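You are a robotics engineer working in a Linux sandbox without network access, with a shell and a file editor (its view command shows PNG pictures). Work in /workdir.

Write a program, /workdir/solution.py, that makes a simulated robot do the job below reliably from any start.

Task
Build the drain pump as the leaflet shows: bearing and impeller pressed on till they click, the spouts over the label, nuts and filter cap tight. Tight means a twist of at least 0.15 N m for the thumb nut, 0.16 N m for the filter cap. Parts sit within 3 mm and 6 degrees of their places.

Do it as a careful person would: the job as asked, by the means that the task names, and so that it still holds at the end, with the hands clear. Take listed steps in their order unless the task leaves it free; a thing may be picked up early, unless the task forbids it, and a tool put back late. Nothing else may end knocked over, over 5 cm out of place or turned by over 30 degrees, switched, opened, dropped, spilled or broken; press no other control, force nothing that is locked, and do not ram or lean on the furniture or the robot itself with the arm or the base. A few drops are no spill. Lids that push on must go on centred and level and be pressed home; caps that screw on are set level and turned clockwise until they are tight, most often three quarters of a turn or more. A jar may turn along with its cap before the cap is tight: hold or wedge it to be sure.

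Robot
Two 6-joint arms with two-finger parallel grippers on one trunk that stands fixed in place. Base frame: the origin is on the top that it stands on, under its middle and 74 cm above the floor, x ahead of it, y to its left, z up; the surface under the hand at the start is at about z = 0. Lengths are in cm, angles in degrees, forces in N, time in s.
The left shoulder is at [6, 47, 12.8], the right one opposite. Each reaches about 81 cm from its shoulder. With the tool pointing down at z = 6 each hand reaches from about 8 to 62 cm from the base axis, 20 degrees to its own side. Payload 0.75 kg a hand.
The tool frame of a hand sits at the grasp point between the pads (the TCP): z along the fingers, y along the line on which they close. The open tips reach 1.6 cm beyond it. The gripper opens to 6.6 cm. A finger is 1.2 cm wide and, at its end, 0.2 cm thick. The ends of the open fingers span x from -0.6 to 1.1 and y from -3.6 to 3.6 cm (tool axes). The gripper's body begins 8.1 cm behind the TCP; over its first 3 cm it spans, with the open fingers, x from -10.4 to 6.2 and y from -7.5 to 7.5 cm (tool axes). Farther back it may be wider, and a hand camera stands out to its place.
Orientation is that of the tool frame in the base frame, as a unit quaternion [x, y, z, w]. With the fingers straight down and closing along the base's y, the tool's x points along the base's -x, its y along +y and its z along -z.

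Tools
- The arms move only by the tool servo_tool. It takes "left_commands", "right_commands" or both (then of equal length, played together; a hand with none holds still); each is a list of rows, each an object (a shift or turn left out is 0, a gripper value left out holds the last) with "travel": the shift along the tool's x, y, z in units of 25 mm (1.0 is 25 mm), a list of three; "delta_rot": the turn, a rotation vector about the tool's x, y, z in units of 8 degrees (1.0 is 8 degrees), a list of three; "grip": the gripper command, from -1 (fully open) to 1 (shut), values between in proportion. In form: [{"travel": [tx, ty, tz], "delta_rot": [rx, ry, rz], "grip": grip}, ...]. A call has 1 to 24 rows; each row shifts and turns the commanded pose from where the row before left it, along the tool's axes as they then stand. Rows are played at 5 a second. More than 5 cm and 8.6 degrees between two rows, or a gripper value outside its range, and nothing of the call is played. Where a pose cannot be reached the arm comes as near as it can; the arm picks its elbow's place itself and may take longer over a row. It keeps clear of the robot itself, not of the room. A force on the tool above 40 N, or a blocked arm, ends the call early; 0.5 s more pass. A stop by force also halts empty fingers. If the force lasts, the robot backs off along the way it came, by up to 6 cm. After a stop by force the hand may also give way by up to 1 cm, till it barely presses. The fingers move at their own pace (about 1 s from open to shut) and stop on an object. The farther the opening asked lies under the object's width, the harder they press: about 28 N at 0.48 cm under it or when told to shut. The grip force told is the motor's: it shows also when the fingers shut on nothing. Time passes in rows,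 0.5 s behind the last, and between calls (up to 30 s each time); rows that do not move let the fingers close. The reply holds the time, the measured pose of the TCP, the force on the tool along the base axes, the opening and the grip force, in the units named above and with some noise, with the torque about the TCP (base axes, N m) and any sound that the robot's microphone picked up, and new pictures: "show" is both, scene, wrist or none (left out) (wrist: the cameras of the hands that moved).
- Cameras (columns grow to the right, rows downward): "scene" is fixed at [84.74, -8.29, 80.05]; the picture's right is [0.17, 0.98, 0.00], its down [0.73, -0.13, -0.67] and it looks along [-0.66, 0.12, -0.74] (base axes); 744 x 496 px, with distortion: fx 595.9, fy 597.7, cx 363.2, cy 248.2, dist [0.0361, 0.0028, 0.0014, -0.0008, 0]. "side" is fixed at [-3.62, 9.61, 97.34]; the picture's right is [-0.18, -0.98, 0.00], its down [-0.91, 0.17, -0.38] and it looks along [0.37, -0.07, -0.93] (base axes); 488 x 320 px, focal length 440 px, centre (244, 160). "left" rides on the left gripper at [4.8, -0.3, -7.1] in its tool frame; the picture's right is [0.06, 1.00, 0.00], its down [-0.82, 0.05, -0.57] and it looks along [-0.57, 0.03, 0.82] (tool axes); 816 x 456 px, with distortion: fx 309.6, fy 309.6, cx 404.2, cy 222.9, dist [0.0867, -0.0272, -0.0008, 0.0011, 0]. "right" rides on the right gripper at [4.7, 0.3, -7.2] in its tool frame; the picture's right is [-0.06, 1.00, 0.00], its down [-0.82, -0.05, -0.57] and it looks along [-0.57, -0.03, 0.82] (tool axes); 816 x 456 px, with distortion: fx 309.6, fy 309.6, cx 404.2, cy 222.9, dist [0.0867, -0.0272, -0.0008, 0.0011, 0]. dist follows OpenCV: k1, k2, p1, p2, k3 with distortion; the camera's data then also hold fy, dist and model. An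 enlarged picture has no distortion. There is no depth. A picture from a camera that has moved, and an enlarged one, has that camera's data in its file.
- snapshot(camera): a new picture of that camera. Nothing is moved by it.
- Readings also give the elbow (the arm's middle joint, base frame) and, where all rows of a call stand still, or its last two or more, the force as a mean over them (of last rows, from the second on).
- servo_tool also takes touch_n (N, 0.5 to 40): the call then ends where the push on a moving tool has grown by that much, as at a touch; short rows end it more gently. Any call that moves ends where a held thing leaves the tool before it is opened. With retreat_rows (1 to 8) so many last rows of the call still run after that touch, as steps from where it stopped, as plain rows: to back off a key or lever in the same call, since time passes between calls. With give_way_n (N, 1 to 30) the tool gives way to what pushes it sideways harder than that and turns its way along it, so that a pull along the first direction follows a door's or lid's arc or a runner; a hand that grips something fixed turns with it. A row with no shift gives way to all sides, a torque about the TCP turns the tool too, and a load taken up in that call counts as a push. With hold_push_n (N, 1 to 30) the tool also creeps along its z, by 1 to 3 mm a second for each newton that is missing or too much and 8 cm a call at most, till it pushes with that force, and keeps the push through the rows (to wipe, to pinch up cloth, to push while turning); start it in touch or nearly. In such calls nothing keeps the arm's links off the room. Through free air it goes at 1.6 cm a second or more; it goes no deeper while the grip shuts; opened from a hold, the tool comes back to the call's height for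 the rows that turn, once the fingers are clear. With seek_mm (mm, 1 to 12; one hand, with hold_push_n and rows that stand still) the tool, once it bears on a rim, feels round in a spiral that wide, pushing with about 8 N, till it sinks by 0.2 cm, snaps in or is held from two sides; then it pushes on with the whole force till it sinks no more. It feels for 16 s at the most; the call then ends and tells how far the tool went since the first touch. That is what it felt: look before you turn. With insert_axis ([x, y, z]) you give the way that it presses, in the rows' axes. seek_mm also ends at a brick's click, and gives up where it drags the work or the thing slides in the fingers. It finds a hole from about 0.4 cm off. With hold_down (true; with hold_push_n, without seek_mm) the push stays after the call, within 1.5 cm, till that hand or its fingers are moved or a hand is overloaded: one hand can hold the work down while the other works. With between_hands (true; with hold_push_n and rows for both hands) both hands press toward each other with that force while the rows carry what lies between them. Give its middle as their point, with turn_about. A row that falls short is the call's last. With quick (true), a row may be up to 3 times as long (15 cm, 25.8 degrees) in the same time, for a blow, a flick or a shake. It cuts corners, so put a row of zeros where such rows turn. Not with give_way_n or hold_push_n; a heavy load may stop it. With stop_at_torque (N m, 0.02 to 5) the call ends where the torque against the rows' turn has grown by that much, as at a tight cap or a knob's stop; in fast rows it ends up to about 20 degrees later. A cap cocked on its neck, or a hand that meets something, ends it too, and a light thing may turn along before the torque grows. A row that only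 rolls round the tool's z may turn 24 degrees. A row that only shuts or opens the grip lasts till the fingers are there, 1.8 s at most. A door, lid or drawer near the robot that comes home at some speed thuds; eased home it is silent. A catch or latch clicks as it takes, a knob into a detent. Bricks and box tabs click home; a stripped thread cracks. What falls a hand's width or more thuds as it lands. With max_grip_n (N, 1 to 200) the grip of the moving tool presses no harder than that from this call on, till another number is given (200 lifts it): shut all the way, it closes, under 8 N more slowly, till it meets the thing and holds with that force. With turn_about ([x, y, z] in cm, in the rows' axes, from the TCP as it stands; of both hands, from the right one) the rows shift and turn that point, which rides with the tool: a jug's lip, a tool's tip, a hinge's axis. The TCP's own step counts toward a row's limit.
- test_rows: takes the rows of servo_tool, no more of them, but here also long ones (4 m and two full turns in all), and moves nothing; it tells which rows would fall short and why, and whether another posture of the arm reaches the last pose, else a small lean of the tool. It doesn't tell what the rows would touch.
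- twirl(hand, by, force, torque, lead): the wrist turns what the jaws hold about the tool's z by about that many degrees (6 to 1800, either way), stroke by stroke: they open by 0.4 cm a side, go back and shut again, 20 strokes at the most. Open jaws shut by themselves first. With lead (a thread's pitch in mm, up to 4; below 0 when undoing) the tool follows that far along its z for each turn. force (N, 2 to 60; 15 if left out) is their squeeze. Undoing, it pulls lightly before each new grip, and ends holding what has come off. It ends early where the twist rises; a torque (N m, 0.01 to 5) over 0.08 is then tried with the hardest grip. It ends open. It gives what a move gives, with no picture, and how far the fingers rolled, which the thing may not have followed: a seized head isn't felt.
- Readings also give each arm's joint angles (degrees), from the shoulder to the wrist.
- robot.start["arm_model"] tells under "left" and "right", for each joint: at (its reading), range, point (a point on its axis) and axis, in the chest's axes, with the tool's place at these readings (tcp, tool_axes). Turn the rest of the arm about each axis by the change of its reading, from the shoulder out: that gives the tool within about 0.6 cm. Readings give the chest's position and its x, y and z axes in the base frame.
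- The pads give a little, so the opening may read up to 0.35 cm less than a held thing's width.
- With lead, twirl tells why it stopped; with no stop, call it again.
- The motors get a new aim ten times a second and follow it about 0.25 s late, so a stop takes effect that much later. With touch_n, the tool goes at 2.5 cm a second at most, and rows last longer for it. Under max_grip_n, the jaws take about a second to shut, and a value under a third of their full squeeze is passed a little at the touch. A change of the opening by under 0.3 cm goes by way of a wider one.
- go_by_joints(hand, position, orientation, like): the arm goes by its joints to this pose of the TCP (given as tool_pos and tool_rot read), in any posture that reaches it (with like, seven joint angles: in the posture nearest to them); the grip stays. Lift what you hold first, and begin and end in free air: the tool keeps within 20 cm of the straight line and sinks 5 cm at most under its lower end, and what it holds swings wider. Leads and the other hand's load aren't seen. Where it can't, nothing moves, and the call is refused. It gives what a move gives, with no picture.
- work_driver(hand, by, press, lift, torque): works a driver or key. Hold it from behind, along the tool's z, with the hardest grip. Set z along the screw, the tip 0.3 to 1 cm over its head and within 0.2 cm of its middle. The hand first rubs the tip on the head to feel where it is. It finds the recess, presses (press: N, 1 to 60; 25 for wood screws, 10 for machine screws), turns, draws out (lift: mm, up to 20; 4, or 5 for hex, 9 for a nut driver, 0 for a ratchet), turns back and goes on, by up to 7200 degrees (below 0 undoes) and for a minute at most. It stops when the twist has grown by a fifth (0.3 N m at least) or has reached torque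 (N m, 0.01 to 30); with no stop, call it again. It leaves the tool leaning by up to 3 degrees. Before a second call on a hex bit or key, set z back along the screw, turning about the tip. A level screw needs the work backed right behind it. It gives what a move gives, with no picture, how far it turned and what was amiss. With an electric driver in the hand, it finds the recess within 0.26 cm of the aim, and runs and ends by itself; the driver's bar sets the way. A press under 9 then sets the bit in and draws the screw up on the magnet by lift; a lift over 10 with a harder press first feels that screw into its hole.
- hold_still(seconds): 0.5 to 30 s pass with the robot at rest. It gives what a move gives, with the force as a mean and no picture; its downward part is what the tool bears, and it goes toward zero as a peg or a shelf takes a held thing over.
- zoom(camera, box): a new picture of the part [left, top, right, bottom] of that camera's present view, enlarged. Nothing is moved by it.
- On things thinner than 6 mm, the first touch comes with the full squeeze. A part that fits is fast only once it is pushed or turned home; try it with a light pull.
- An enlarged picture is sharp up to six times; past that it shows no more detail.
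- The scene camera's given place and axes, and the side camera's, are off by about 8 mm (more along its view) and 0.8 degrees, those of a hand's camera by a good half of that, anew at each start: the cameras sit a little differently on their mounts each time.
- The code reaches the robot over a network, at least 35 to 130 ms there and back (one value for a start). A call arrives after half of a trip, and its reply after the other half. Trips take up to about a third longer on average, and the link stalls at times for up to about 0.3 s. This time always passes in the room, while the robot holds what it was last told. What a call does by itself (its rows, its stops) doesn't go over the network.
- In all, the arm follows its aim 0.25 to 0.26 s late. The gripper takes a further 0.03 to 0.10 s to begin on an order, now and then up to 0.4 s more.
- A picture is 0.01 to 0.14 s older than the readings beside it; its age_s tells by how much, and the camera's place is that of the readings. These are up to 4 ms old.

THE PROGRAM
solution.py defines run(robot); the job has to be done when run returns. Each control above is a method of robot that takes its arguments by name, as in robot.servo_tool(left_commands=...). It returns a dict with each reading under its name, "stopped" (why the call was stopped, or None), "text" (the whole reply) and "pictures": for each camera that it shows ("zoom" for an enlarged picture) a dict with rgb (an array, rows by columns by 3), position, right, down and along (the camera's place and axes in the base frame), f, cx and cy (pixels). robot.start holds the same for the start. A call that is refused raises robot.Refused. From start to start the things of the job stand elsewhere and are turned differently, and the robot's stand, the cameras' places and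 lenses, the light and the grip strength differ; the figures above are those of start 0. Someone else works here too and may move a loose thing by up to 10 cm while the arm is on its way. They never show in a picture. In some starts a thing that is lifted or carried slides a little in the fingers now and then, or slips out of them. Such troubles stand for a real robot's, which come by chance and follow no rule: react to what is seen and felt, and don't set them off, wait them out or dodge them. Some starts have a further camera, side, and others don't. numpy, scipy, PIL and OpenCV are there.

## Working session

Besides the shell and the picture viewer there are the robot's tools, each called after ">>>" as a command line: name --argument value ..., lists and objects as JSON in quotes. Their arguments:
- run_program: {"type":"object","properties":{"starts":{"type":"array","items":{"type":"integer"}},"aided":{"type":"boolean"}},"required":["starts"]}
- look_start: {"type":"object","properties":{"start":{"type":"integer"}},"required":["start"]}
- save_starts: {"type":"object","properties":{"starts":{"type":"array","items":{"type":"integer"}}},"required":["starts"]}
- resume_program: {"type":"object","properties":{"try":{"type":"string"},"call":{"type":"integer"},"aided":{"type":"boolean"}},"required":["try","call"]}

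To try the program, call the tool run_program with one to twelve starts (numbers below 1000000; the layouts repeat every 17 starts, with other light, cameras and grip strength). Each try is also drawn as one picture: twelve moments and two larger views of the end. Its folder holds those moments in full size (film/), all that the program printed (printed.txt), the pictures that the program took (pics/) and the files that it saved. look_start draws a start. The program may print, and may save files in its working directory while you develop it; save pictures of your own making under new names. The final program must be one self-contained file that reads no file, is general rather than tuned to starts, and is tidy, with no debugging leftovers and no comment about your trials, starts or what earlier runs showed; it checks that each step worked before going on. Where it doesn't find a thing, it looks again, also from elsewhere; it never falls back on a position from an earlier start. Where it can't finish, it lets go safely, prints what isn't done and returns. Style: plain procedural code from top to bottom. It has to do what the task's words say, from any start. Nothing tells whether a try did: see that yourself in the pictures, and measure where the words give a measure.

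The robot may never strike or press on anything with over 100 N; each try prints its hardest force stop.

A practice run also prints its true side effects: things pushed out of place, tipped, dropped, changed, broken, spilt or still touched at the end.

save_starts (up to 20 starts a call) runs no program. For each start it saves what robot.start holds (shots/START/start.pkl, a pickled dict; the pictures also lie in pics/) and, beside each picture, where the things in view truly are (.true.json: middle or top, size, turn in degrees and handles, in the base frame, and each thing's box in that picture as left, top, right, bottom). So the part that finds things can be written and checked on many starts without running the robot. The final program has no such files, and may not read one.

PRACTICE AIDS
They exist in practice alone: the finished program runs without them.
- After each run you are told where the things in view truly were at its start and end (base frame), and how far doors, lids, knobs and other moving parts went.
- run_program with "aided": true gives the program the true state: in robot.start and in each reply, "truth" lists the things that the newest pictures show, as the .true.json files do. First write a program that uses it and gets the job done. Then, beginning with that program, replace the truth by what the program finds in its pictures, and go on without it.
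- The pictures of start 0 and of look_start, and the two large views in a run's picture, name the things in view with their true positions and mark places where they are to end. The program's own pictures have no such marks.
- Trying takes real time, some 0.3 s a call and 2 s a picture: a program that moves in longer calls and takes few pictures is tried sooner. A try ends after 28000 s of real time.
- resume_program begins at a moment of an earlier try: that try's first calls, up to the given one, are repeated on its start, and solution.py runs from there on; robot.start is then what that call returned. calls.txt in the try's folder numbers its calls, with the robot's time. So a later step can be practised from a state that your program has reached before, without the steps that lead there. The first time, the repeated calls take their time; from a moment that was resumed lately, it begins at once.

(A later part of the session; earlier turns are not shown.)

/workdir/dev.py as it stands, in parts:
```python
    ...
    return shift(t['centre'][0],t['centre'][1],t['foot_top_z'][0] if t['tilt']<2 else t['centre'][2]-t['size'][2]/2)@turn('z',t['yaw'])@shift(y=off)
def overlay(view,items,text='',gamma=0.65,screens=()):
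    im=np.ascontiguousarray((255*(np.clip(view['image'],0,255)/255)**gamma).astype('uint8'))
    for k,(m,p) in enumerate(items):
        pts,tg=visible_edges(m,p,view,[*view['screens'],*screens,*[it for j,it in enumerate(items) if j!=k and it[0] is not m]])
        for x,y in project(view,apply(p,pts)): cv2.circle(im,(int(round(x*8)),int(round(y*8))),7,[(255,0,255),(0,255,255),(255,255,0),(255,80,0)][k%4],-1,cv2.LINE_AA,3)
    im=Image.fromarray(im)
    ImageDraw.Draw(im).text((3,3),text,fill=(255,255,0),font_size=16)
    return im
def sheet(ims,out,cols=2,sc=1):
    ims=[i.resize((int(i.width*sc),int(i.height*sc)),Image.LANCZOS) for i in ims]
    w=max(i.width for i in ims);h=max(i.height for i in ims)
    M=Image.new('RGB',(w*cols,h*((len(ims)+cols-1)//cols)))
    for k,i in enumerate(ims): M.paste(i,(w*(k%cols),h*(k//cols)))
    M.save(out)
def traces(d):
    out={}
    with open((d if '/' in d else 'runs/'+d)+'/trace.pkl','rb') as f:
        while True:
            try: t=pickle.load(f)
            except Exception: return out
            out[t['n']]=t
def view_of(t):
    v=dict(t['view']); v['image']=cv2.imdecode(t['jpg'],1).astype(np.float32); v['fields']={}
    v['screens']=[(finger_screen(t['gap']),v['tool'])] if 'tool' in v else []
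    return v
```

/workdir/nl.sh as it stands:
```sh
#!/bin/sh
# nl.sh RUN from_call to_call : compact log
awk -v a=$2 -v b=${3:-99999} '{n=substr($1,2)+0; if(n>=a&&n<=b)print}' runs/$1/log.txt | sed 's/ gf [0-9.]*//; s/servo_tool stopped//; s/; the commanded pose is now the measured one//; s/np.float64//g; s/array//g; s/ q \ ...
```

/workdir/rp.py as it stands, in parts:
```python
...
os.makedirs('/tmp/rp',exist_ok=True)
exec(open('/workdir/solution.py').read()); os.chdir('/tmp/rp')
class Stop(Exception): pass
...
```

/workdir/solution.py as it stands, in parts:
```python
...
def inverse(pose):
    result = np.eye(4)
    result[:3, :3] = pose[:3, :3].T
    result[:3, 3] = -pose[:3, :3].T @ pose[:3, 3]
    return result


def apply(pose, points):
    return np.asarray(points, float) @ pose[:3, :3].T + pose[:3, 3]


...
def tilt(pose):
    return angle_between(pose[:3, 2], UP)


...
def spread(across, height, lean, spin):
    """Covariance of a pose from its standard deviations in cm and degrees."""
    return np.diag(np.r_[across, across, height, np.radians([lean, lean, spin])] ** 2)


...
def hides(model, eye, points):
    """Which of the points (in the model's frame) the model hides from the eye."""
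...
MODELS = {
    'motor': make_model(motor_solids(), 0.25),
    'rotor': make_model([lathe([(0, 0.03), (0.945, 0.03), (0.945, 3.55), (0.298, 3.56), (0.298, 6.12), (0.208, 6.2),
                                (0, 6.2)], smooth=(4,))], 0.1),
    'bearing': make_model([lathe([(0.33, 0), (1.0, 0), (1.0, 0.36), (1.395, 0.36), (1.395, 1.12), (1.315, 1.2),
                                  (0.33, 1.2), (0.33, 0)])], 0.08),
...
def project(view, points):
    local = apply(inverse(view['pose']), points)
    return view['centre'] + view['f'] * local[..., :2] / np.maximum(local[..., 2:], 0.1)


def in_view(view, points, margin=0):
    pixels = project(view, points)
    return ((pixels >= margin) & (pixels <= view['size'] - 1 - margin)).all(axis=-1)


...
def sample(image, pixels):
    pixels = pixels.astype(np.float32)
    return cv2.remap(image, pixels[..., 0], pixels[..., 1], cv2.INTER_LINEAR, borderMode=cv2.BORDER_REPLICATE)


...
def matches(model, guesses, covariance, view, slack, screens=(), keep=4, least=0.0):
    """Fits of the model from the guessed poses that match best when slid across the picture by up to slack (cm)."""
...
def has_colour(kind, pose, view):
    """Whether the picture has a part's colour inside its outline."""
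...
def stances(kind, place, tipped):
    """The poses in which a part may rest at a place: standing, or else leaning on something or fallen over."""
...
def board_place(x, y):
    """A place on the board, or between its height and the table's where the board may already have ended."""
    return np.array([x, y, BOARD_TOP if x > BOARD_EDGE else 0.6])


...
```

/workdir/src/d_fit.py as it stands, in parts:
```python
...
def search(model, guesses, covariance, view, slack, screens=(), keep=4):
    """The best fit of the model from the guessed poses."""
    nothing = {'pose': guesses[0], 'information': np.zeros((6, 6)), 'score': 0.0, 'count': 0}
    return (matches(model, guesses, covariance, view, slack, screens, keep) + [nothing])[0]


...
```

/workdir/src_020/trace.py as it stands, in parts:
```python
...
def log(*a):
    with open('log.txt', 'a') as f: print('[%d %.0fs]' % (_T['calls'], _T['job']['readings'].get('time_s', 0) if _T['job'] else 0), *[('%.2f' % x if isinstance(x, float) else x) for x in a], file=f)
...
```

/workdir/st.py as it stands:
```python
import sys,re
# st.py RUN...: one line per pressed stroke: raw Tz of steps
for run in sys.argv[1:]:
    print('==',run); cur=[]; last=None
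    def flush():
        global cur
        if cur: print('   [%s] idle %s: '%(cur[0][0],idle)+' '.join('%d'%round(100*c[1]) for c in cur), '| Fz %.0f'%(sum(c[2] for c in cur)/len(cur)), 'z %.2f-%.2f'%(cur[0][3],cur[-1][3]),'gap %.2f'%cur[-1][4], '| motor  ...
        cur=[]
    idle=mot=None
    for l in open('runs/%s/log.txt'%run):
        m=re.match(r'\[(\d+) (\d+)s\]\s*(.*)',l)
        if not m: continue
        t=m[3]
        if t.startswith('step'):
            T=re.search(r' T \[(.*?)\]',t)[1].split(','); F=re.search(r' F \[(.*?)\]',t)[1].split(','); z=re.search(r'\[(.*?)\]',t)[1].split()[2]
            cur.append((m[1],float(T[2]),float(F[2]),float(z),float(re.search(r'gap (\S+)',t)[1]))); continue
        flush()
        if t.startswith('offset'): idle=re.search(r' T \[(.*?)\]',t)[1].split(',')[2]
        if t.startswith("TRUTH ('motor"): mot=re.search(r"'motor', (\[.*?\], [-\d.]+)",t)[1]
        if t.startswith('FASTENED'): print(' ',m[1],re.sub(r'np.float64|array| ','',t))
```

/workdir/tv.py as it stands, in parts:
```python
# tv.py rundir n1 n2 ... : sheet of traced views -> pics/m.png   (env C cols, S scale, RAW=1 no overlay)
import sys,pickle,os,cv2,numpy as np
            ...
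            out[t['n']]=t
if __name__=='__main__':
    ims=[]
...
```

>>> run_program --starts '[1,4,10,11,15,5,8,9,13,3,6,12]' --aided true

```text
start 1: the program ran to its end; ended at 1038 s after 709 calls; force stops 0; side effects: none; picture: runs/022_start1/film.png
truly, at the start (base frame, cm): pump motor middle [38.3, 6.5, 5.6], turned 145.0 degrees; magnet rotor middle [16.1, -1.7, 4.0], turned 35.0 degrees; seal ring middle [32.4, 21.6, 2.0], turned -89.0 degrees; pump housing middle [41.6, -28.7, 4.7], turned -73.0 degrees; fluff filter middle [40.3, 19.7, 3.5], turned -120.0 degrees; brass bearing middle [24.3, 11.4, 1.5], turned -61.0 degrees; impeller middle [25.2, 40.2, 1.7], turned -139.0 degrees; thumb nut middle [14.9, -17.4, 1.7], turned 71.0 degrees; thumb nut middle [18.5, 3.7, 1.7], turned -100.0 degrees; thumb nut middle [38.2, -8.7, 1.7], turned -124.0 degrees; filter cap middle [24.4, -32.3, 2.9], turned -105.0 degrees; drain pump kit board middle [41.2, 3.2, 0.9], turned -89.0 degrees; leaflet middle [58.3, 3.6, 14.2], turned -89.0 degrees
truly, at the end (base frame, cm): pump motor middle [26.5, 0.1, 5.6], turned -129.0 degrees; magnet rotor middle [25.7, 0.7, 4.6], turned 13.0 degrees; seal ring middle [25.7, 0.7, 5.8], turned -145.0 degrees; pump housing middle [25.6, 0.8, 9.3], turned -130.0 degrees; fluff filter middle [25.7, 0.7, 11.5], turned -68.0 degrees; brass bearing middle [25.7, 0.7, 5.8], turned -95.0 degrees; impeller middle [25.7, 0.7, 7.2], turned 127.0 degrees; thumb nut middle [26.5, 6.3, 9.7], turned -105.0 degrees; thumb nut middle [20.5, -1.3, 9.7], turned -157.0 degrees; thumb nut middle [30.0, -2.8, 9.7], turned 155.0 degrees; filter cap middle [25.7, 0.8, 13.8], turned -93.0 degrees

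start 4: the program ran to its end; ended at 969 s after 650 calls; force stops 0; side effects: none; picture: runs/022_start4/film.png
truly, at the start (base frame, cm): pump motor middle [40.1, 14.1, 5.6], turned -101.0 degrees; magnet rotor middle [30.2, 45.9, 4.0], turned 87.0 degrees; seal ring middle [32.7, 26.5, 2.0], turned -88.0 degrees; pump housing middle [38.5, -7.9, 4.7], turned -19.0 degrees; fluff filter middle [21.2, 44.8, 3.5], turned -138.0 degrees; brass bearing middle [36.8, 33.4, 1.5], turned 2.0 degrees; impeller middle [17.1, 19.5, 1.7], turned -68.0 degrees; thumb nut middle [21.0, 12.5, 1.7], turned 5.0 degrees; thumb nut middle [27.4, -24.6, 1.7], turned -151.0 degrees; thumb nut middle [20.0, 1.0, 1.7], turned 73.0 degrees; filter cap middle [35.5, -30.9, 2.9], turned -110.0 degrees; drain pump kit board middle [41.9, 8.4, 0.9], turned -88.0 degrees; leaflet middle [59.0, 9.1, 14.2], turned -88.0 degrees
truly, at the end (base frame, cm): pump motor middle [24.5, -1.6, 5.6], turned -131.0 degrees; magnet rotor middle [23.7, -0.8, 4.6], turned 1.0 degrees; seal ring middle [23.6, -0.9, 5.8], turned -97.0 degrees; pump housing middle [23.6, -0.8, 9.3], turned -131.0 degrees; fluff filter middle [23.6, -0.9, 11.5], turned 94.0 degrees; brass bearing middle [23.6, -0.9, 5.8], turned -110.0 degrees; impeller middle [23.7, -0.8, 7.2], turned -149.0 degrees; thumb nut middle [24.7, 4.6, 9.7], turned -169.0 degrees; thumb nut middle [18.3, -2.7, 9.7], turned 164.0 degrees; thumb nut middle [27.9, -4.5, 9.7], turned 2.0 degrees; filter cap middle [23.6, -0.9, 13.8], turned -69.0 degrees; drain pump kit board middle [42.0, 8.4, 0.9], turned -88.0 degrees

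start 10: the program ran to its end; ended at 906 s after 670 calls; force stops 0; side effects: none; picture: runs/022_start10/film.png
truly, at the start (base frame, cm): pump motor middle [18.9, -22.5, 5.6], turned -43.0 degrees; magnet rotor middle [43.7, -4.1, 4.0], turned 3.0 degrees; seal ring middle [32.2, 14.1, 2.0], turned -90.0 degrees; pump housing middle [38.6, -18.8, 4.7], turned 90.0 degrees; fluff filter middle [37.9, 33.6, 3.5], turned -115.0 degrees; brass bearing middle [34.3, 25.0, 1.5], turned -30.0 degrees; impeller middle [24.1, 13.3, 1.7], turned -48.0 degrees; thumb nut middle [16.3, -2.5, 1.7], turned 94.0 degrees; thumb nut middle [23.6, -10.9, 1.7], turned 109.0 degrees; thumb nut middle [36.6, -30.3, 1.7], turned 130.0 degrees; filter cap middle [26.9, -39.8, 2.9], turned -125.0 degrees; drain pump kit board middle [40.6, -4.5, 0.9], turned -90.0 degrees; leaflet middle [57.6, -4.6, 14.2], turned -90.0 degrees
truly, at the end (base frame, cm): pump motor middle [24.8, 1.6, 5.6], turned -78.0 degrees; magnet rotor middle [23.7, 1.4, 4.6], turned 4.0 degrees; seal ring middle [23.7, 1.4, 5.8], turned -94.0 degrees; pump housing middle [23.6, 1.4, 9.3], turned -77.0 degrees; fluff filter middle [37.9, 33.6, 3.5], turned -115.0 degrees; brass bearing middle [23.7, 1.4, 5.8], turned -77.0 degrees; impeller middle [23.7, 1.4, 7.2], turned -33.0 degrees; thumb nut middle [29.2, 2.6, 9.8], turned 168.0 degrees; thumb nut middle [19.9, 5.5, 9.7], turned -133.0 degrees; thumb nut middle [22.0, -3.9, 9.7], turned 140.0 degrees; filter cap middle [26.9, -39.8, 2.9], turned -125.0 degrees
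Stopped because the nut won't come tight. Not done: nut, filter, cap.

start 11: the program ran to its end; ended at 925 s after 637 calls; force stops 0; side effects: none; picture: runs/022_start11/film.png
truly, at the start (base frame, cm): pump motor middle [30.2, 5.3, 5.6], turned -17.0 degrees; magnet rotor middle [16.1, 24.9, 4.0], turned 22.0 degrees; seal ring middle [33.5, 19.9, 2.0], turned -90.0 degrees; pump housing middle [35.2, -38.0, 4.7], turned -86.0 degrees; fluff filter middle [43.3, 19.5, 3.5], turned -10.0 degrees; brass bearing middle [16.7, -0.4, 1.5], turned 28.0 degrees; impeller middle [36.4, 39.2, 1.7], turned 167.0 degrees; thumb nut middle [34.1, -6.8, 1.7], turned 9.0 degrees; thumb nut middle [42.1, -27.4, 1.7], turned 175.0 degrees; thumb nut middle [39.8, -8.6, 1.7], turned -60.0 degrees; filter cap middle [16.1, -25.8, 2.9], turned 115.0 degrees; drain pump kit board middle [41.9, 1.3, 0.9], turned -90.0 degrees; leaflet middle [59.0, 1.2, 14.2], turned -90.0 degrees
truly, at the end (base frame, cm): pump motor middle [24.8, 2.7, 5.6], turned 8.0 degrees; magnet rotor middle [24.9, 1.6, 4.6], turned 31.0 degrees; seal ring middle [25.0, 1.6, 5.8], turned -135.0 degrees; pump housing middle [24.9, 1.6, 9.3], turned 8.0 degrees; fluff filter middle [43.3, 19.5, 3.5], turned -10.0 degrees; brass bearing middle [24.9, 1.6, 5.8], turned 75.0 degrees; impeller middle [24.9, 1.6, 7.2], turned 142.0 degrees; thumb nut middle [39.8, -10.5, 1.7], turned -121.0 degrees; thumb nut middle [30.1, -0.6, 9.7], turned 124.0 degrees; thumb nut middle [20.5, -1.9, 9.7], turned -80.0 degrees; filter cap middle [16.1, -25.8, 2.9], turned 115.0 degrees
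Stopped because the nut won't go on. Not done: nut, filter, cap.

start 15: the program ran to its end; ended at 651 s after 538 calls; force stops 0; side effects: none; picture: runs/022_start15/film.png
truly, at the start (base frame, cm): pump motor middle [32.0, -4.0, 5.6], turned -121.0 degrees; magnet rotor middle [29.8, 11.0, 4.0], turned 16.0 degrees; seal ring middle [34.3, 16.9, 2.0], turned -90.0 degrees; pump housing middle [38.5, -22.1, 4.7], turned -90.0 degrees; fluff filter middle [23.5, 23.0, 3.5], turned 163.0 degrees; brass bearing middle [17.1, 4.7, 1.5], turned -63.0 degrees; impeller middle [20.4, -6.2, 1.7], turned -97.0 degrees; thumb nut middle [18.6, 12.4, 1.7], turned 46.0 degrees; thumb nut middle [17.8, -13.9, 1.7], turned 8.0 degrees; thumb nut middle [17.0, -27.6, 1.7], turned 117.0 degrees; filter cap middle [36.4, -36.5, 2.9], turned 51.0 degrees; drain pump kit board middle [42.9, -1.6, 0.9], turned -90.0 degrees; leaflet middle [60.0, -1.5, 14.2], turned -90.0 degrees
truly, at the end (base frame, cm): pump motor middle [26.0, -0.2, 5.6], turned -106.0 degrees; magnet rotor middle [25.0, 0.1, 4.6], turned 14.0 degrees; seal ring middle [34.3, 16.9, 2.0], turned -90.0 degrees; pump housing middle [38.5, -22.1, 4.7], turned -90.0 degrees; fluff filter middle [23.5, 23.0, 3.5], turned 163.0 degrees; brass bearing middle [25.0, 0.1, 5.8], turned -137.0 degrees; impeller middle [25.0, 0.1, 7.2], turned -60.0 degrees; thumb nut middle [18.6, 12.4, 1.7], turned 46.0 degrees; thumb nut middle [17.8, -13.9, 1.7], turned 8.0 degrees; thumb nut middle [17.0, -27.6, 1.7], turned 117.0 degrees; filter cap middle [36.4, -36.5, 2.9], turned 51.0 degrees
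Stopped because the ring is nowhere to be seen. Not done: ring, housing, nut, nut, nut, filter, cap.

start 5: the program ran to its end; ended at 1347 s after 1101 calls; force stops 0; side effects: none; picture: runs/022_start5/film.png
truly, at the start (base frame, cm): pump motor middle [38.8, 1.5, 5.6], turned -176.0 degrees; magnet rotor middle [27.4, 6.0, 4.0], turned -38.0 degrees; seal ring middle [34.2, 20.3, 2.0], turned -92.0 degrees; pump housing middle [17.9, -10.2, 4.7], turned -101.0 degrees; fluff filter middle [28.5, 12.6, 3.5], turned 121.0 degrees; brass bearing middle [14.6, 4.5, 1.2], turned -94.0 degrees; impeller middle [25.8, 27.7, 1.7], turned -107.0 degrees; thumb nut middle [17.1, 9.8, 1.7], turned -151.0 degrees; thumb nut middle [15.4, -25.1, 1.7], turned -130.0 degrees; thumb nut middle [31.1, -18.2, 1.7], turned -150.0 degrees; filter cap middle [42.6, -14.3, 2.9], turned -60.0 degrees; drain pump kit board middle [42.1, 1.6, 0.9], turned -92.0 degrees; leaflet middle [59.2, 1.0, 14.2], turned -92.0 degrees
truly, at the end (base frame, cm): pump motor middle [23.0, -2.7, 5.6], turned 150.0 degrees; magnet rotor middle [23.6, -1.8, 4.6], turned -35.0 degrees; seal ring middle [34.2, 20.3, 2.0], turned -92.0 degrees; pump housing middle [27.6, -32.6, 4.7], turned -80.0 degrees; fluff filter middle [28.5, 12.6, 3.5], turned 121.0 degrees; brass bearing middle [14.6, 4.5, 1.2], turned -94.0 degrees; impeller middle [25.8, 27.7, 1.7], turned -107.0 degrees; thumb nut middle [17.1, 9.8, 1.7], turned -151.0 degrees; thumb nut middle [15.4, -25.1, 1.7], turned -130.0 degrees; thumb nut middle [31.1, -18.2, 1.7], turned -150.0 degrees; filter cap middle [42.6, -14.3, 2.9], turned -60.0 degrees
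Stopped because the bearing is nowhere to be seen. Not done: bearing, impeller, ring, housing, nut, nut, nut, filter, cap.

start 8: the program ran to its end; ended at 1155 s after 791 calls; force stops 0; side effects: none; picture: runs/022_start8/film.png
truly, at the start (base frame, cm): pump motor middle [21.8, -10.8, 5.6], turned 180.0 degrees; magnet rotor middle [30.4, 3.3, 4.0], turned -1.0 degrees; seal ring middle [32.1, 11.1, 2.0], turned -87.0 degrees; pump housing middle [31.6, -37.2, 4.7], turned 18.0 degrees; fluff filter middle [34.6, 26.9, 3.5], turned -150.0 degrees; brass bearing middle [26.2, 24.3, 1.5], turned -114.0 degrees; impeller middle [43.7, 1.6, 1.7], turned -86.0 degrees; thumb nut middle [43.6, -34.3, 1.7], turned 56.0 degrees; thumb nut middle [19.7, -23.1, 1.7], turned -69.0 degrees; thumb nut middle [14.8, -32.6, 1.0], turned 137.0 degrees; filter cap middle [40.3, -13.8, 2.9], turned -110.0 degrees; drain pump kit board middle [41.5, -7.0, 0.9], turned -87.0 degrees; leaflet middle [58.6, -6.1, 14.2], turned -87.0 degrees
truly, at the end (base frame, cm): pump motor middle [22.3, -1.2, 5.6], turned 147.0 degrees; magnet rotor middle [22.9, -0.3, 4.6], turned 0.0 degrees; seal ring middle [22.9, -0.2, 5.8], turned -91.0 degrees; pump housing middle [23.0, -0.2, 9.3], turned 147.0 degrees; fluff filter middle [22.9, -0.1, 11.5], turned 102.0 degrees; brass bearing middle [22.9, -0.3, 5.8], turned -101.0 degrees; impeller middle [22.9, -0.3, 7.2], turned -122.0 degrees; thumb nut middle [19.9, -5.0, 9.7], turned 77.0 degrees; thumb nut middle [20.3, 4.7, 9.7], turned -76.0 degrees; thumb nut middle [28.5, -0.5, 9.7], turned -67.0 degrees; filter cap middle [22.9, -0.3, 13.8], turned -72.0 degrees; drain pump kit board middle [41.5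, -6.9, 0.9], turned -87.0 degrees

start 9: the program ran to its end; ended at 909 s after 631 calls; force stops 0; side effects: none; picture: runs/022_start9/film.png
truly, at the start (base frame, cm): pump motor middle [13.0, -22.9, 5.3], turned 53.0 degrees; magnet rotor middle [34.6, -14.3, 4.0], turned -58.0 degrees; seal ring middle [34.4, 15.8, 2.0], turned -90.0 degrees; pump housing middle [38.3, -23.2, 4.7], turned -90.0 degrees; fluff filter middle [39.4, 6.1, 3.5], turned -81.0 degrees; brass bearing middle [34.5, 36.0, 1.5], turned 119.0 degrees; impeller middle [46.7, 0.1, 1.7], turned -13.0 degrees; thumb nut middle [28.4, 10.2, 1.7], turned 5.0 degrees; thumb nut middle [19.1, 2.4, 1.7], turned -112.0 degrees; thumb nut middle [25.8, -14.5, 1.7], turned -164.0 degrees; filter cap middle [37.0, -33.6, 2.9], turned -175.0 degrees; drain pump kit board middle [42.9, -2.7, 0.9], turned -90.0 degrees; leaflet middle [60.0, -2.7, 14.2], turned -90.0 degrees
truly, at the end (base frame, cm): pump motor middle [19.7, 1.8, 5.6], turned 51.0 degrees; magnet rotor middle [20.6, 1.1, 4.6], turned -7.0 degrees; seal ring middle [20.6, 1.0, 5.8], turned -144.0 degrees; pump housing middle [20.6, 1.1, 9.3], turned 51.0 degrees; fluff filter middle [20.5, 1.0, 11.5], turned -84.0 degrees; brass bearing middle [20.6, 1.1, 5.8], turned 94.0 degrees; impeller middle [20.6, 1.1, 7.2], turned 36.0 degrees; thumb nut middle [25.8, 3.1, 9.7], turned 29.0 degrees; thumb nut middle [19.7, -4.4, 9.7], turned -133.0 degrees; thumb nut middle [16.2, 4.6, 9.7], turned -123.0 degrees; filter cap middle [20.6, 1.1, 13.8], turned -106.0 degrees

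start 13: the program ran to its end; ended at 1236 s after 806 calls; force stops 0; side effects: none; picture: runs/022_start13/film.png
truly, at the start (base frame, cm): pump motor middle [36.8, 1.4, 5.6], turned 150.0 degrees; magnet rotor middle [31.9, -10.1, 4.0], turned 60.0 degrees; seal ring middle [34.1, 15.0, 2.0], turned -92.0 degrees; pump housing middle [41.0, -25.2, 4.7], turned 1.0 degrees; fluff filter middle [11.6, 4.6, 1.9], turned -96.0 degrees; brass bearing middle [17.2, 22.7, 1.5], turned 26.0 degrees; impeller middle [15.8, 10.9, 1.7], turned 75.0 degrees; thumb nut middle [25.0, -1.2, 1.7], turned 147.0 degrees; thumb nut middle [22.6, -9.4, 1.7], turned -170.0 degrees; thumb nut middle [16.4, -18.8, 1.7], turned 8.0 degrees; filter cap middle [25.4, -35.7, 2.9], turned -28.0 degrees; drain pump kit board middle [42.0, -3.7, 0.9], turned -92.0 degrees; leaflet middle [59.1, -4.3, 14.2], turned -92.0 degrees
truly, at the end (base frame, cm): pump motor middle [22.1, 1.8, 5.6], turned 157.0 degrees; magnet rotor middle [22.5, 2.9, 4.6], turned 78.0 degrees; seal ring middle [22.5, 2.9, 5.8], turned -103.0 degrees; pump housing middle [22.5, 2.9, 9.3], turned 157.0 degrees; fluff filter middle [22.0, 20.7, 3.5], turned -146.0 degrees; brass bearing middle [22.5, 2.8, 5.8], turned -30.0 degrees; impeller middle [22.5, 2.9, 7.2], turned 53.0 degrees; thumb nut middle [20.4, -2.4, 9.7], turned 143.0 degrees; thumb nut middle [28.1, 3.5, 9.7], turned 68.0 degrees; thumb nut middle [19.1, 7.3, 9.7], turned 9.0 degrees; filter cap middle [25.4, -35.7, 2.9], turned -28.0 degrees
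Stopped because the filter won't go on. Not done: filter, cap.

start 3: the program ran to its end; ended at 930 s after 634 calls; force stops 0; side effects: none; picture: runs/022_start3/film.png
truly, at the start (base frame, cm): pump motor middle [36.7, -6.2, 5.6], turned 154.0 degrees; magnet rotor middle [23.2, -10.2, 4.0], turned 135.0 degrees; seal ring middle [33.0, 13.7, 2.0], turned -92.0 degrees; pump housing middle [35.4, -25.4, 4.7], turned -92.0 degrees; fluff filter middle [22.7, 0.5, 3.5], turned 41.0 degrees; brass bearing middle [43.2, 15.2, 1.5], turned 152.0 degrees; impeller middle [40.2, 27.2, 1.7], turned -110.0 degrees; thumb nut middle [34.1, 6.6, 1.7], turned -89.0 degrees; thumb nut middle [14.9, -33.1, 1.7], turned -125.0 degrees; thumb nut middle [31.8, -37.1, 1.7], turned 100.0 degrees; filter cap middle [38.6, -36.7, 2.9], turned 7.0 degrees; drain pump kit board middle [40.8, -5.1, 0.9], turned -92.0 degrees; leaflet middle [57.8, -5.8, 14.2], turned -92.0 degrees
truly, at the end (base frame, cm): pump motor middle [23.0, 0.4, 5.6], turned 160.0 degrees; magnet rotor middle [23.4, 1.4, 4.6], turned 137.0 degrees; seal ring middle [23.4, 1.4, 5.8], turned -88.0 degrees; pump housing middle [23.4, 1.4, 9.3], turned 160.0 degrees; fluff filter middle [23.4, 1.4, 11.5], turned 55.0 degrees; brass bearing middle [23.4, 1.4, 5.8], turned 85.0 degrees; impeller middle [23.4, 1.4, 7.2], turned -126.0 degrees; thumb nut middle [19.8, 5.7, 9.7], turned -177.0 degrees; thumb nut middle [28.9, 2.4, 9.7], turned 176.0 degrees; thumb nut middle [21.4, -3.8, 9.7], turned 122.0 degrees; filter cap middle [23.4, 1.3, 13.8], turned 50.0 degrees; drain pump kit board middle [40.8, -5.1, 0.9], turned -92.0 degrees

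start 6: the program ran to its end; ended at 1023 s after 692 calls; force stops 0; side effects: none; picture: runs/022_start6/film.png
truly, at the start (base frame, cm): pump motor middle [37.4, 1.5, 5.6], turned 93.0 degrees; magnet rotor middle [24.6, 24.6, 4.0], turned 103.0 degrees; seal ring middle [34.7, 13.5, 2.0], turned -90.0 degrees; pump housing middle [19.0, -5.8, 4.7], turned -179.0 degrees; fluff filter middle [12.1, 11.1, 1.9], turned 86.0 degrees; brass bearing middle [35.5, 21.1, 1.5], turned -34.0 degrees; impeller middle [15.3, 18.8, 1.4], turned 121.0 degrees; thumb nut middle [21.6, 11.8, 1.7], turned -111.0 degrees; thumb nut middle [28.6, -41.0, 1.7], turned -3.0 degrees; thumb nut middle [45.2, -15.0, 1.7], turned -77.0 degrees; filter cap middle [36.7, -15.6, 2.9], turned -33.0 degrees; drain pump kit board middle [43.2, -5.0, 0.9], turned -90.0 degrees; leaflet middle [60.3, -5.0, 14.2], turned -90.0 degrees
truly, at the end (base frame, cm): pump motor middle [20.7, 1.1, 5.6], turned 124.0 degrees; magnet rotor middle [21.7, 1.7, 4.6], turned 60.0 degrees; seal ring middle [21.6, 1.7, 5.8], turned -122.0 degrees; pump housing middle [21.7, 1.7, 9.3], turned 124.0 degrees; fluff filter middle [21.6, 1.6, 11.5], turned -57.0 degrees; brass bearing middle [21.6, 1.7, 5.8], turned -31.0 degrees; impeller middle [21.7, 1.7, 7.2], turned 48.0 degrees; thumb nut middle [26.7, -0.8, 9.7], turned -152.0 degrees; thumb nut middle [21.3, 7.3, 9.7], turned 29.0 degrees; thumb nut middle [17.0, -1.4, 9.7], turned -118.0 degrees; filter cap middle [21.6, 1.7, 13.8], turned -4.0 degrees

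start 12: the program ran to its end; ended at 1038 s after 733 calls; force stops 0; side effects: none; picture: runs/022_start12/film.png
truly, at the start (base frame, cm): pump motor middle [36.3, -6.4, 5.6], turned -92.0 degrees; magnet rotor middle [44.5, 12.7, 4.0], turned -66.0 degrees; seal ring middle [34.4, 12.2, 2.0], turned -92.0 degrees; pump housing middle [17.7, -11.6, 4.7], turned -87.0 degrees; fluff filter middle [19.5, 14.3, 3.5], turned 38.0 degrees; brass bearing middle [46.2, 1.9, 1.5], turned 142.0 degrees; impeller middle [24.4, 26.1, 1.7], turned 163.0 degrees; thumb nut middle [18.4, -31.4, 1.7], turned -95.0 degrees; thumb nut middle [40.6, -17.0, 1.7], turned -14.0 degrees; thumb nut middle [25.8, -1.5, 1.7], turned -70.0 degrees; filter cap middle [31.1, -20.4, 2.9], turned -167.0 degrees; drain pump kit board middle [42.2, -6.6, 0.9], turned -92.0 degrees; leaflet middle [59.3, -7.2, 14.2], turned -92.0 degrees
truly, at the end (base frame, cm): pump motor middle [25.5, 0.6, 5.6], turned -99.0 degrees; magnet rotor middle [24.5, 0.8, 4.6], turned -76.0 degrees; seal ring middle [24.5, 0.7, 5.8], turned -171.0 degrees; pump housing middle [24.4, 0.8, 9.3], turned -99.0 degrees; fluff filter middle [24.5, 0.7, 11.5], turned 111.0 degrees; brass bearing middle [24.5, 0.7, 5.8], turned 58.0 degrees; impeller middle [24.5, 0.8, 7.2], turned 141.0 degrees; thumb nut middle [22.5, 6.0, 9.7], turned -85.0 degrees; thumb nut middle [30.0, -0.1, 9.7], turned -70.0 degrees; thumb nut middle [20.9, -3.6, 9.7], turned -58.0 degrees; filter cap middle [24.5, 0.8, 13.8], turned -133.0 degrees; drain pump kit board middle [42.2, -6.6, 0.9], turned -92.0 degrees
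```

```bash
cd /workdir && grep -n "ring" runs/022_start15/log.txt | grep -v bearing | head -30 | cut -c1-200; echo; grep -A1 "bearing" runs/022_start5/log.txt | head -50 | cut -c1-200
```

```text
341:[379 459s] CHECKPOINT ring real 1031 cpu 81
471:[538 651s] FINISH ['ring', 'housing', 'nut', 'nut', 'nut', 'filter', 'cap'] real 1429 cpu 119

[947 1158s] CHECKPOINT bearing real 2697 cpu 323
[948 1161s] VISIT left [33.   8.   1.9] [27.79 12.52 17.84]
--
[1101 1347s] FINISH ['bearing', 'impeller', 'ring', 'housing', 'nut', 'nut', 'nut', 'filter', 'cap'] real 3109 cpu 371
```

```bash
cd /workdir && grep "CHECK" runs/022_start11/log.txt runs/022_start13/log.txt runs/022_start10/log.txt | grep "nut\|filter"; python st.py 022_start10 | cut -c1-170
```

```text
runs/022_start11/log.txt:[233 300s] CHECKPOINT nut real 755 cpu 51
runs/022_start11/log.txt:[337 464s] CHECKPOINT nut real 1324 cpu 59
runs/022_start11/log.txt:[433 615s] CHECKPOINT nut real 1856 cpu 66
runs/022_start13/log.txt:[221 311s] CHECKPOINT nut real 762 cpu 47
runs/022_start13/log.txt:[322 485s] CHECKPOINT nut real 1314 cpu 55
runs/022_start13/log.txt:[531 790s] CHECKPOINT nut real 2258 cpu 70
runs/022_start13/log.txt:[633 956s] CHECKPOINT filter real 2791 cpu 77
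runs/022_start10/log.txt:[189 222s] CHECKPOINT nut real 588 cpu 41
runs/022_start10/log.txt:[307 402s] CHECKPOINT nut real 1207 cpu 51
runs/022_start10/log.txt:[432 583s] CHECKPOINT nut real 1810 cpu 60
== 022_start10
   [219] idle  -0.09: 12 9 7 14 | Fz 8 z 9.76-9.74 gap 2.07 | motor before [25.6, 0.3, 5.6], -76.0
   [262] idle  -0.05: 15 14 13 8 | Fz 9 z 10.09-10.08 gap 1.99 | motor before [25.1, 0.4, 5.6], -81.0
   [269] idle  -0.06: 10 12 13 10 | Fz 9 z 10.09-10.10 gap 2.06 | motor before [25.0, 0.4, 5.6], -82.0
   [276] idle  -0.04: 7 8 8 12 | Fz 7 z 10.20-10.18 gap 1.99 | motor before [25.0, 0.4, 5.6], -82.0
  289 FASTENEDnutFalse(([0.04,0.05,0.01]),(0.8))
   [299] idle  -0.08: 9 14 28 43 | Fz 8 z 9.74-9.74 gap 2.02 | motor before [25.1, 0.6, 5.6], -82.0
  306 FASTENEDnutTrue(([0.04,0.04,0.03]),(0.6))
   [337] idle  -0.06: 11 11 9 8 | Fz 5 z 9.95-9.93 gap 2.01 | motor before [25.2, 0.8, 5.6], -82.0
  381 FASTENEDnutFalse(([-0.02,-0.03,0.18]),(0.4))
   [391] idle  -0.04: 7 12 8 11 | Fz 3 z 9.75-9.74 gap 2.08 | motor before [24.5, 1.0, 5.6], -80.0
  408 FASTENEDnutFalse(([0.,-0.03,0.06]),(0.6))
   [418] idle  -0.03: 8 10 9 8 | Fz 3 z 9.64-9.63 gap 2.01 | motor before [24.3, 1.2, 5.6], -81.0
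   [425] idle  -0.09: 25 29 32 | Fz 6 z 10.15-10.15 gap 2.02 | motor before [24.1, 1.1, 5.6], -80.0
  431 FASTENEDnutTrue(([-0.02,-0.04,0.06]),(0.2))
   [481] idle  -0.06: 11 10 9 15 | Fz 5 z 9.77-9.73 gap 2.06 | motor before [24.1, 1.1, 5.6], -80.0
  500 FASTENEDnutFalse(([0.03,-0.02,0.53]),(0.5))
   [509] idle  -0.08: 15 10 11 10 | Fz 3 z 10.05-10.04 gap 2.08 | motor before [24.4, 1.3, 5.6], -80.0
  525 FASTENEDnutFalse(([0.04,-0.02,0.45]),(0.3))
   [535] idle  -0.08: 6 15 12 12 | Fz 6 z 9.83-9.79 gap 2.01 | motor before [24.5, 1.4, 5.6], -79.0
  560 FASTENEDnutFalse(([0.04,-0.04,0.36]),(0.4))
   [570] idle  -0.03: 8 11 12 11 | Fz 6 z 10.37-10.35 gap 2.07 | motor before [24.6, 1.5, 5.6], -78.0
  580 FASTENEDnutFalse(([0.03,-0.03,0.32]),(0.5))
   [590] idle  -0.08: 12 11 7 9 | Fz 4 z 9.81-9.80 gap 2.06 | motor before [24.7, 1.6, 5.6], -78.0
  601 FASTENEDnutFalse(([0.03,-0.04,0.29]),(0.3))
   [610] idle  -0.06: 10 12 12 9 | Fz 5 z 9.80-9.78 gap 2.01 | motor before [24.7, 1.6, 5.6], -78.0
  633 FASTENEDnutFalse(([0.18,-0.14,0.26]),(0.4))
   [645] idle  -0.04: 8 8 5 7 | Fz 3 z 9.94-9.93 gap 2.08 | motor before [24.7, 1.5, 5.6], -79.0
  668 FASTENEDnutFalse(([-0.01,-0.05,0.18]),(0.7))
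```

```bash
cd /workdir && ./nl.sh 022_start10 470 602 | grep "offset\|!.*stopped\|torque\|FAST\|straddle\|TRUTH" | sed 's/axis \[[^]]*\]//; s/ T \[.*//' | cut -c1-150 | head -70
```

```text
[476 644s] straddle [28.41 1.82 9.9 ] right [28.37 1.87 9.96]  gap 3.76 F [7.0, 13.7, 1.1]
[479 646s] offset [-0.03 0.14 0. ] -0.13 right [28.53 1.62 9.77]  gap 2.77 F [7.5, 12.6, 0.2]
[480 646s] TRUTH ('motor', [24.1, 1.1, 5.6], -80.0) ('b nut', [28.6, 1.9, 10.3], 99.0)
[486 653s] offset [0.12 0.01 0. ] 0.78 right [28.56 1.63 10.68]  gap 2.85 F [-1.1, -0.1, 0.6]
[487 653s] TRUTH ('motor', [24.2, 1.1, 5.6], -81.0) ('b nut', [28.6, 1.8, 10.3], 33.0)
[489 660s] offset [-0.13 0.06 0. ] 0.83 right [28.53 1.55 10.73]  gap 2.79 F [-3.7, -6.2, -0.9]
[490 660s] TRUTH ('motor', [24.3, 1.2, 5.6], -80.0) ('b nut', [28.7, 1.9, 10.2], -140.0)
[492 666s] offset [-0.17 0.02 0. ] 0.82 right [28.53 1.58 10.72]  gap 2.79 F [-5.3, -10.6, -2.4]
[493 666s] TRUTH ('motor', [24.3, 1.2, 5.6], -80.0) ('b nut', [28.7, 1.9, 10.2], 75.0)
[495 673s] offset [-0.07 0.14 0. ] 0.92 right [28.72 1.77 10.81]  gap 2.81 F [-0.1, -0.3, 1.3]
[496 673s] TRUTH ('motor', [24.4, 1.3, 5.6], -80.0) ('b nut', [28.8, 2.1, 10.2], -70.0)
[500 677s] FASTENED nut False (([ 0.03, -0.02, 0.53]), (0.5))
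[501 677s] TRUTH ('motor', [24.4, 1.3, 5.6], -80.0) ('b nut', [28.8, 2.1, 10.2], -70.0)
[504 683s] straddle [28.57 2.03 9.9 ] right [28.65 1.92 9.89]  gap 3.79 F [6.6, 14.5, 2.4]
[507 685s] offset [-0.09 0.17 0. ] 0.18 right [28.74 1.72 10.08]  gap 2.81 F [1.1, 1.4, -1.4]
[508 685s] TRUTH ('motor', [24.4, 1.3, 5.6], -80.0) ('b nut', [28.8, 2.1, 10.2], -70.0)
[514 692s] offset [-0.04 -0. 0. ] 0.66 right [28.66 1.86 10.56]  gap 2.77 F [-4.6, -10.4, -2.6]
[515 692s] TRUTH ('motor', [24.4, 1.3, 5.6], -80.0) ('b nut', [28.8, 2.1, 10.1], -134.0)
[517 698s] offset [-0.13 0.12 0. ] 0.89 right [28.78 1.92 10.79]  gap 2.79 F [-0.2, -1.0, 1.0]
[518 698s] TRUTH ('motor', [24.5, 1.4, 5.6], -79.0) ('b nut', [28.9, 2.3, 10.1], 76.0)
[520 706s] offset [-0.06 0.05 0. ] 0.94 right [28.78 1.92 10.84]  gap 2.81 F [-6.1, -13.7, -3.4]
[521 706s] TRUTH ('motor', [24.5, 1.4, 5.6], -79.0) ('b nut', [28.9, 2.3, 10.1], 50.0)
[525 710s] FASTENED nut False (([ 0.04, -0.02, 0.45]), (0.3))
[526 710s] TRUTH ('motor', [24.5, 1.4, 5.6], -79.0) ('b nut', [28.9, 2.3, 10.1], 50.0)
[530 717s] straddle [28.72 2.23 9.9 ] right [28.77 2.19 9.91]  gap 3.79 F [8.0, 15.9, 1.9]
[533 719s] offset [0.04 0.13 0. ] -0.07 right [28.88 2.01 9.83]  gap 2.81 F [-0.1, -0.5, -2.1]
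[534 719s] TRUTH ('motor', [24.5, 1.4, 5.6], -79.0) ('b nut', [28.9, 2.3, 10.1], 50.0)
[540 726s] offset [-0.08 0.06 0. ] 0.64 right [28.81 2.04 10.54]  gap 2.81 F [-2.9, -5.7, -1.2]
[541 726s] TRUTH ('motor', [24.6, 1.5, 5.6], -79.0) ('b nut', [29.0, 2.3, 10.1], -10.0)
[543 732s] offset [-0.2 0.09 0. ] 0.80 right [28.88 2.04 10.7 ]  gap 2.79 F [-2.2, -9.0, -2.7]
[544 732s] TRUTH ('motor', [24.6, 1.5, 5.6], -78.0) ('b nut', [29.0, 2.4, 10.0], -176.0)
[546 740s] offset [0.1 0.05 0. ] 0.83 right [28.98 2.28 10.73]  gap 2.81 F [2.3, 5.8, 2.9]
[547 740s] TRUTH ('motor', [24.6, 1.5, 5.6], -78.0) ('b nut', [29.0, 2.4, 10.0], 151.0)
[549 747s] offset [-0.01 0.09 0. ] 0.89 right [28.93 2.17 10.79]  gap 2.81 F [-3.9, -8.9, -1.8]
[550 747s] TRUTH ('motor', [24.6, 1.5, 5.6], -78.0) ('b nut', [29.0, 2.5, 10.0], 97.0)
[552 753s] offset [0.1 0.08 0. ] 0.87 right [28.99 2.3 10.77]  gap 2.81 F [0.7, 0.3, 1.2]
[553 753s] TRUTH ('motor', [24.6, 1.5, 5.6], -78.0) ('b nut', [29.0, 2.5, 10.0], 69.0)
[555 760s] offset [0. 0.05 0. ] 0.95 right [28.9 2.18 10.85]  gap 2.81 F [-3.2, -6.2, -0.8]
[556 760s] TRUTH ('motor', [24.6, 1.5, 5.6], -78.0) ('b nut', [29.0, 2.5, 10.0], 38.0)
[560 763s] FASTENED nut False (([ 0.04, -0.04, 0.36]), (0.4))
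[561 763s] TRUTH ('motor', [24.6, 1.5, 5.6], -78.0) ('b nut', [29.0, 2.5, 10.0], 38.0)
[565 771s] straddle [28.85 2.4 9.9 ] right [28.92 2.27 9.93]  gap 3.76 F [8.3, 16.0, 1.6]
[568 773s] offset [-0.07 0.13 0. ] 0.40 right [28.96 2.12 10.3 ]  gap 2.77 F [-4.4, -9.3, -3.5]
[569 773s] TRUTH ('motor', [24.6, 1.5, 5.6], -78.0) ('b nut', [29.0, 2.5, 10.0], 38.0)
[575 780s] offset [-0.12 0.13 0. ] 0.90 right [29. 2.11 10.8 ]  gap 2.77 F [-6.5, -13.2, -2.9]
[576 780s] TRUTH ('motor', [24.7, 1.6, 5.6], -78.0) ('b nut', [29.1, 2.5, 10.0], -26.0)
[580 783s] FASTENED nut False (([ 0.03, -0.03, 0.32]), (0.5))
[581 783s] TRUTH ('motor', [24.7, 1.6, 5.6], -78.0) ('b nut', [29.1, 2.5, 10.0], -26.0)
[585 790s] straddle [28.9 2.46 9.9 ] right [28.95 2.43 9.92]  gap 3.76 F [8.2, 15.2, 2.2]
[588 792s] offset [0.06 0.18 0. ] -0.08 right [29.11 2.25 9.82]  gap 2.77 F [3.6, 6.3, -0.3]
[589 792s] TRUTH ('motor', [24.7, 1.6, 5.6], -78.0) ('b nut', [29.1, 2.5, 10.0], -26.0)
[595 799s] offset [-0.1 0.02 0. ] 0.66 right [28.93 2.21 10.56]  gap 2.76 F [-1.3, -3.7, -0.6]
[596 799s] TRUTH ('motor', [24.7, 1.6, 5.6], -78.0) ('b nut', [29.1, 2.5, 10.0], -87.0)
[601 804s] FASTENED nut False (([ 0.03, -0.04, 0.29]), (0.3))
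[602 804s] TRUTH ('motor', [24.7, 1.6, 5.6], -78.0) ('b nut', [29.1, 2.6, 9.9], -127.0)
```

```bash
cd /workdir && cat > hs.py <<'EOF'
import sys,re
# hs.py RUN...: heights at each look during screwing; P(z..z,Fz) marks a pressed stroke
for run in sys.argv[1:]:
    print('==',run); out=[]; cur=[]
    for l in open('runs/%s/log.txt'%run):
        m=re.match(r'\[(\d+) (\d+)s\]\s*(.*)',l)
        if not m: continue
        t=m[3]; b=re.findall(r'\[([^\[\]]*)\]',t)
        if t.startswith('step'): cur.append(float(re.search(r' F \[(.*?)\]',t)[1].split(',')[2])); continue
        if cur: out.append('P%d'%(sum(cur)/len(cur))); cur=[]
        if t.startswith('straddle'): z0=float(b[0].split()[2]); out=[m[1],'l' if 'left' in t else 'r','s%d'%round(10*(float(b[1].split()[2])-z0))]
        if t.startswith('offset'): out.append('%d'%round(10*(float(b[1].split()[2])-z0)))
        if 'stopped' in t: out.append('STOP')
        if t.startswith('FASTENED'): print(*out,*t.split()[1:3])
EOF
python hs.py 022_start10 022_start1 022_start4 022_start13 022_start3 022_start12 020_start0 020_start7
```

```text
== 022_start10
214 r s-1 -1 P7 2 2 2 3 3 3 3 3 3 3 3 2 2 P9 2 P8 3 P6 4 nut False
294 r s-2 -2 P8 nut True
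332 r s-3 1 P5 8 7 8 8 8 7 5 5 5 5 4 5 STOP nut False
386 r s0 -1 P2 4 3 6 nut False
413 r s-2 -2 P2 3 P5 nut True
476 r s1 -1 P4 8 8 8 9 nut False
504 r s0 2 P3 7 9 9 nut False
530 r s0 -1 P6 6 8 8 9 9 9 nut False
565 r s0 4 P6 9 nut False
585 r s0 -1 P3 7 STOP nut False
605 r s0 0 P5 6 6 8 7 7 nut False
640 r s-2 0 P3 5 7 7 9 8 nut False
== 022_start1
206 r s0 -1 P10 1 2 2 2 3 2 2 3 2 2 3 2 3 P7 4 P10 4 P8 3 P8 nut True
310 r s-1 2 P4 5 5 6 6 5 6 6 6 6 6 7 7 7 nut False
368 r s2 -1 P4 5 9 7 7 nut False
400 r s-2 1 P6 7 7 7 7 nut False
431 r s0 -1 P4 3 2 4 nut False
459 r s-3 0 P7 6 nut False
480 r s-5 -3 P4 nut True
524 l s-1 -1 P7 0 0 2 2 3 3 2 3 2 2 3 3 3 P7 3 P7 4 P8 4 P6 nut True
652 r s1 2 P6 3 5 6 3 1 3 P5 6 P7 5 P7 7 P12 cap True
== 022_start4
231 r s2 0 P8 -1 -1 0 -1 0 0 0 0 0 -1 -1 0 0 P11 -1 P10 -1 P10 -1 P9 -1 P10 nut True
342 r s4 1 P9 0 0 0 -1 0 0 -1 0 0 0 -1 1 0 P9 0 P10 1 P9 0 P8 nut True
450 l s1 1 P11 1 0 0 0 0 -1 0 1 0 -1 -1 0 0 P10 0 P11 0 P10 -1 P10 nut True
609 r s0 0 P6 3 3 2 1 0 4 P5 5 P7 cap True
== 022_start13
245 r s2 1 P8 3 3 3 2 2 2 2 3 2 2 3 3 2 P10 3 P11 3 P7 3 P9 nut True
345 r s1 5 P4 10 nut False
365 r s0 1 P5 3 7 7 6 6 7 6 6 8 6 7 nut False
418 r s2 0 P1 7 6 11 nut False
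446 r s-2 1 P2 1 3 3 P7 8 nut False
480 r s0 -1 P2 2 P3 7 nut False
508 r s0 -1 P4 4 P2 nut True
555 r s3 0 P8 0 5 5 4 5 5 4 4 3 5 5 4 4 P10 5 P10 5 P9 4 P8 nut True
== 022_start3
225 r s2 1 P9 1 0 0 0 0 -1 0 0 0 0 0 0 0 P11 2 P9 1 P9 1 P8 nut True
332 r s0 0 P6 5 5 5 8 8 7 8 6 5 4 4 5 4 P5 8 nut False
396 r s0 0 P2 4 6 nut False
423 r s-8 0 nut False
436 r s-1 1 P2 nut True
475 l s2 0 P9 0 0 0 0 0 0 -1 -1 0 0 0 0 0 P11 0 P11 0 P11 0 P11 nut True
598 r s-2 1 P6 2 3 3 3 2 3 P9 cap True
== 022_start12
233 r s2 0 P10 1 1 2 2 2 2 2 2 2 2 2 2 2 P9 2 P8 2 P9 3 P8 2 P9 nut True
335 r s0 -2 P5 6 7 7 7 7 6 7 8 8 8 8 5 7 nut False
394 r s0 0 P9 5 5 5 P6 5 nut False
428 r s-1 -1 P9 6 nut False
450 r s-2 -1 P6 4 P6 5 nut False
477 r s0 0 P6 nut True
513 r s1 -2 P2 8 9 nut False
535 r s-3 0 P1 5 7 8 7 9 nut False
566 r s0 -1 P2 5 4 5 7 6 7 9 nut False
606 r s-4 -2 P5 2 5 6 P6 7 nut False
639 r s1 -1 P3 nut True
698 r s1 1 P7 4 1 4 2 6 3 P8 cap True
== 020_start0
203 r s0 0 P10 1 1 0 0 0 0 0 0 0 0 0 1 1 P10 0 P13 1 P11 nut True
298 r s0 -1 P8 3 3 2 0 0 -1 -1 -2 -1 -1 -1 0 0 P8 2 P9 2 P12 nut True
395 l s1 2 P9 0 0 0 0 -1 0 0 0 0 0 -1 -1 nut False
452 l s0 0 P10 1 1 P11 nut False
484 l s1 0 P10 nut True
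540 r s-2 -3 P2 cap False
567 r s-2 -3 P0 0 -1 0 cap False
597 r s-3 -4 P3 -1 -1 P5 3 P9 cap True
== 020_start7
186 r s1 1 P7 0 0 0 0 0 0 0 0 0 -1 -1 -1 -1 P11 2 P12 nut False
257 r s-1 -1 P8 nut True
296 l s4 3 P12 1 0 -1 -2 -2 -2 -1 -1 -1 0 0 0 0 P9 nut False
358 l s0 -1 P9 0 P10 -1 P12 nut True
416 r s-2 -3 P7 5 2 1 0 0 1 -1 -1 1 0 nut False
467 r s-1 -2 P7 6 2 2 STOP nut False
497 r s-4 -4 P4 nut True
556 r s0 -2 P5 4 2 1 -1 -1 cap False
595 r s0 -1 P4 0 P4 1 P4 cap True
```

```bash
cd /workdir && grep "cell 33 15\|cell 33 25" runs/022_start15/log.txt | head; grep "cell 13 5 \|cell 13 0 " runs/022_start5/log.txt | head; cat > rc.py <<'EOF'
# rc.py RUN KIND n...: recognise on traced cells
import sys
exec(open('/workdir/solution.py').read())
from tv import traces
from PIL import Image, ImageDraw
src=open('/workdir/dev.py').read(); exec(src[src.index('def overlay'):src.index('def traces')]); exec(src[src.index('def view_of'):])
def colour_of(kind,pose,view):
    eye, pixels = view['pose'][:3, 3], project(view, apply(pose, MODELS[kind]['points']))
    grid = np.stack(np.meshgrid(*np.linspace(pixels.min(axis=0), pixels.max(axis=0), 24).T), axis=2)
    far = apply(view['pose'], 200 * np.dstack([(grid - view['centre']) / view['f'], np.ones((24, 24))]).reshape(-1, 3))
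    inside = hides(MODELS[kind], apply(inverse(pose), eye), apply(inverse(pose), far)) & in_view(view, far)
    c=np.median(sample(view['image'], grid).reshape(-1, 3)[inside], axis=0); l=np.log(c+4); return c,l[[0,2]]-l[1]
if __name__=='__main__':
  T=traces('runs/'+sys.argv[1]); kind=sys.argv[2]; ims=[]
  for n in sys.argv[3:]:
    t=T[int(n)]; v=view_of(t); c=[float(x) for x in t['name'].split()[1:]]; place=board_place(*c[:2]) if c[2]<2 else np.array(c)+(0,0,.5)
    fits=[]
    for tipped in (False,True):
        fits+=matches(MODELS[kind],stances(kind,place,tipped),spread(5,.5,10,10) if tipped else spread(5,.3,2,5),v,6.5,(),3+3*tipped,0.08)
    fits.sort(key=lambda f:-f['score'])
    for f in fits[:3]: print(n,'%.2f'%f['score'],f['count'],f['pose'][:3,3],'%.0f'%tilt(f['pose']),has_colour(kind,f['pose'],v),*colour_of(kind,f['pose'],v))
    ims.append(overlay(v,[(MODELS[kind],f['pose']) for f in fits[:1]],t['text']))
  sheet(ims,'pics/m.png',2,.8)
EOF
```

```text
[105 101s]  #068 cell 33 15 0
[126 130s]  #080 cell 33 25 0
[244 278s]  #137 cell 33 15 0
[265 309s]  #147 cell 33 25 0
[387 469s]  #192 cell 33 15 0
[414 495s]  #202 cell 33 25 0
[511 613s]  #254 cell 33 15 0
[519 625s]  #257 cell 33 25 0
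[112 128s]  #072 cell 13 5 0
[236 279s]  #143 cell 13 5 0
[354 442s]  #210 cell 13 5 0
[519 639s]  #332 cell 13 5 0
[569 691s]  #372 cell 13 5 0
[695 832s]  #448 cell 13 5 0
[873 1043s]  #570 cell 13 5 0
[988 1198s]  #620 cell 13 5 0
[1030 1258s]  #647 cell 13 5 0
```

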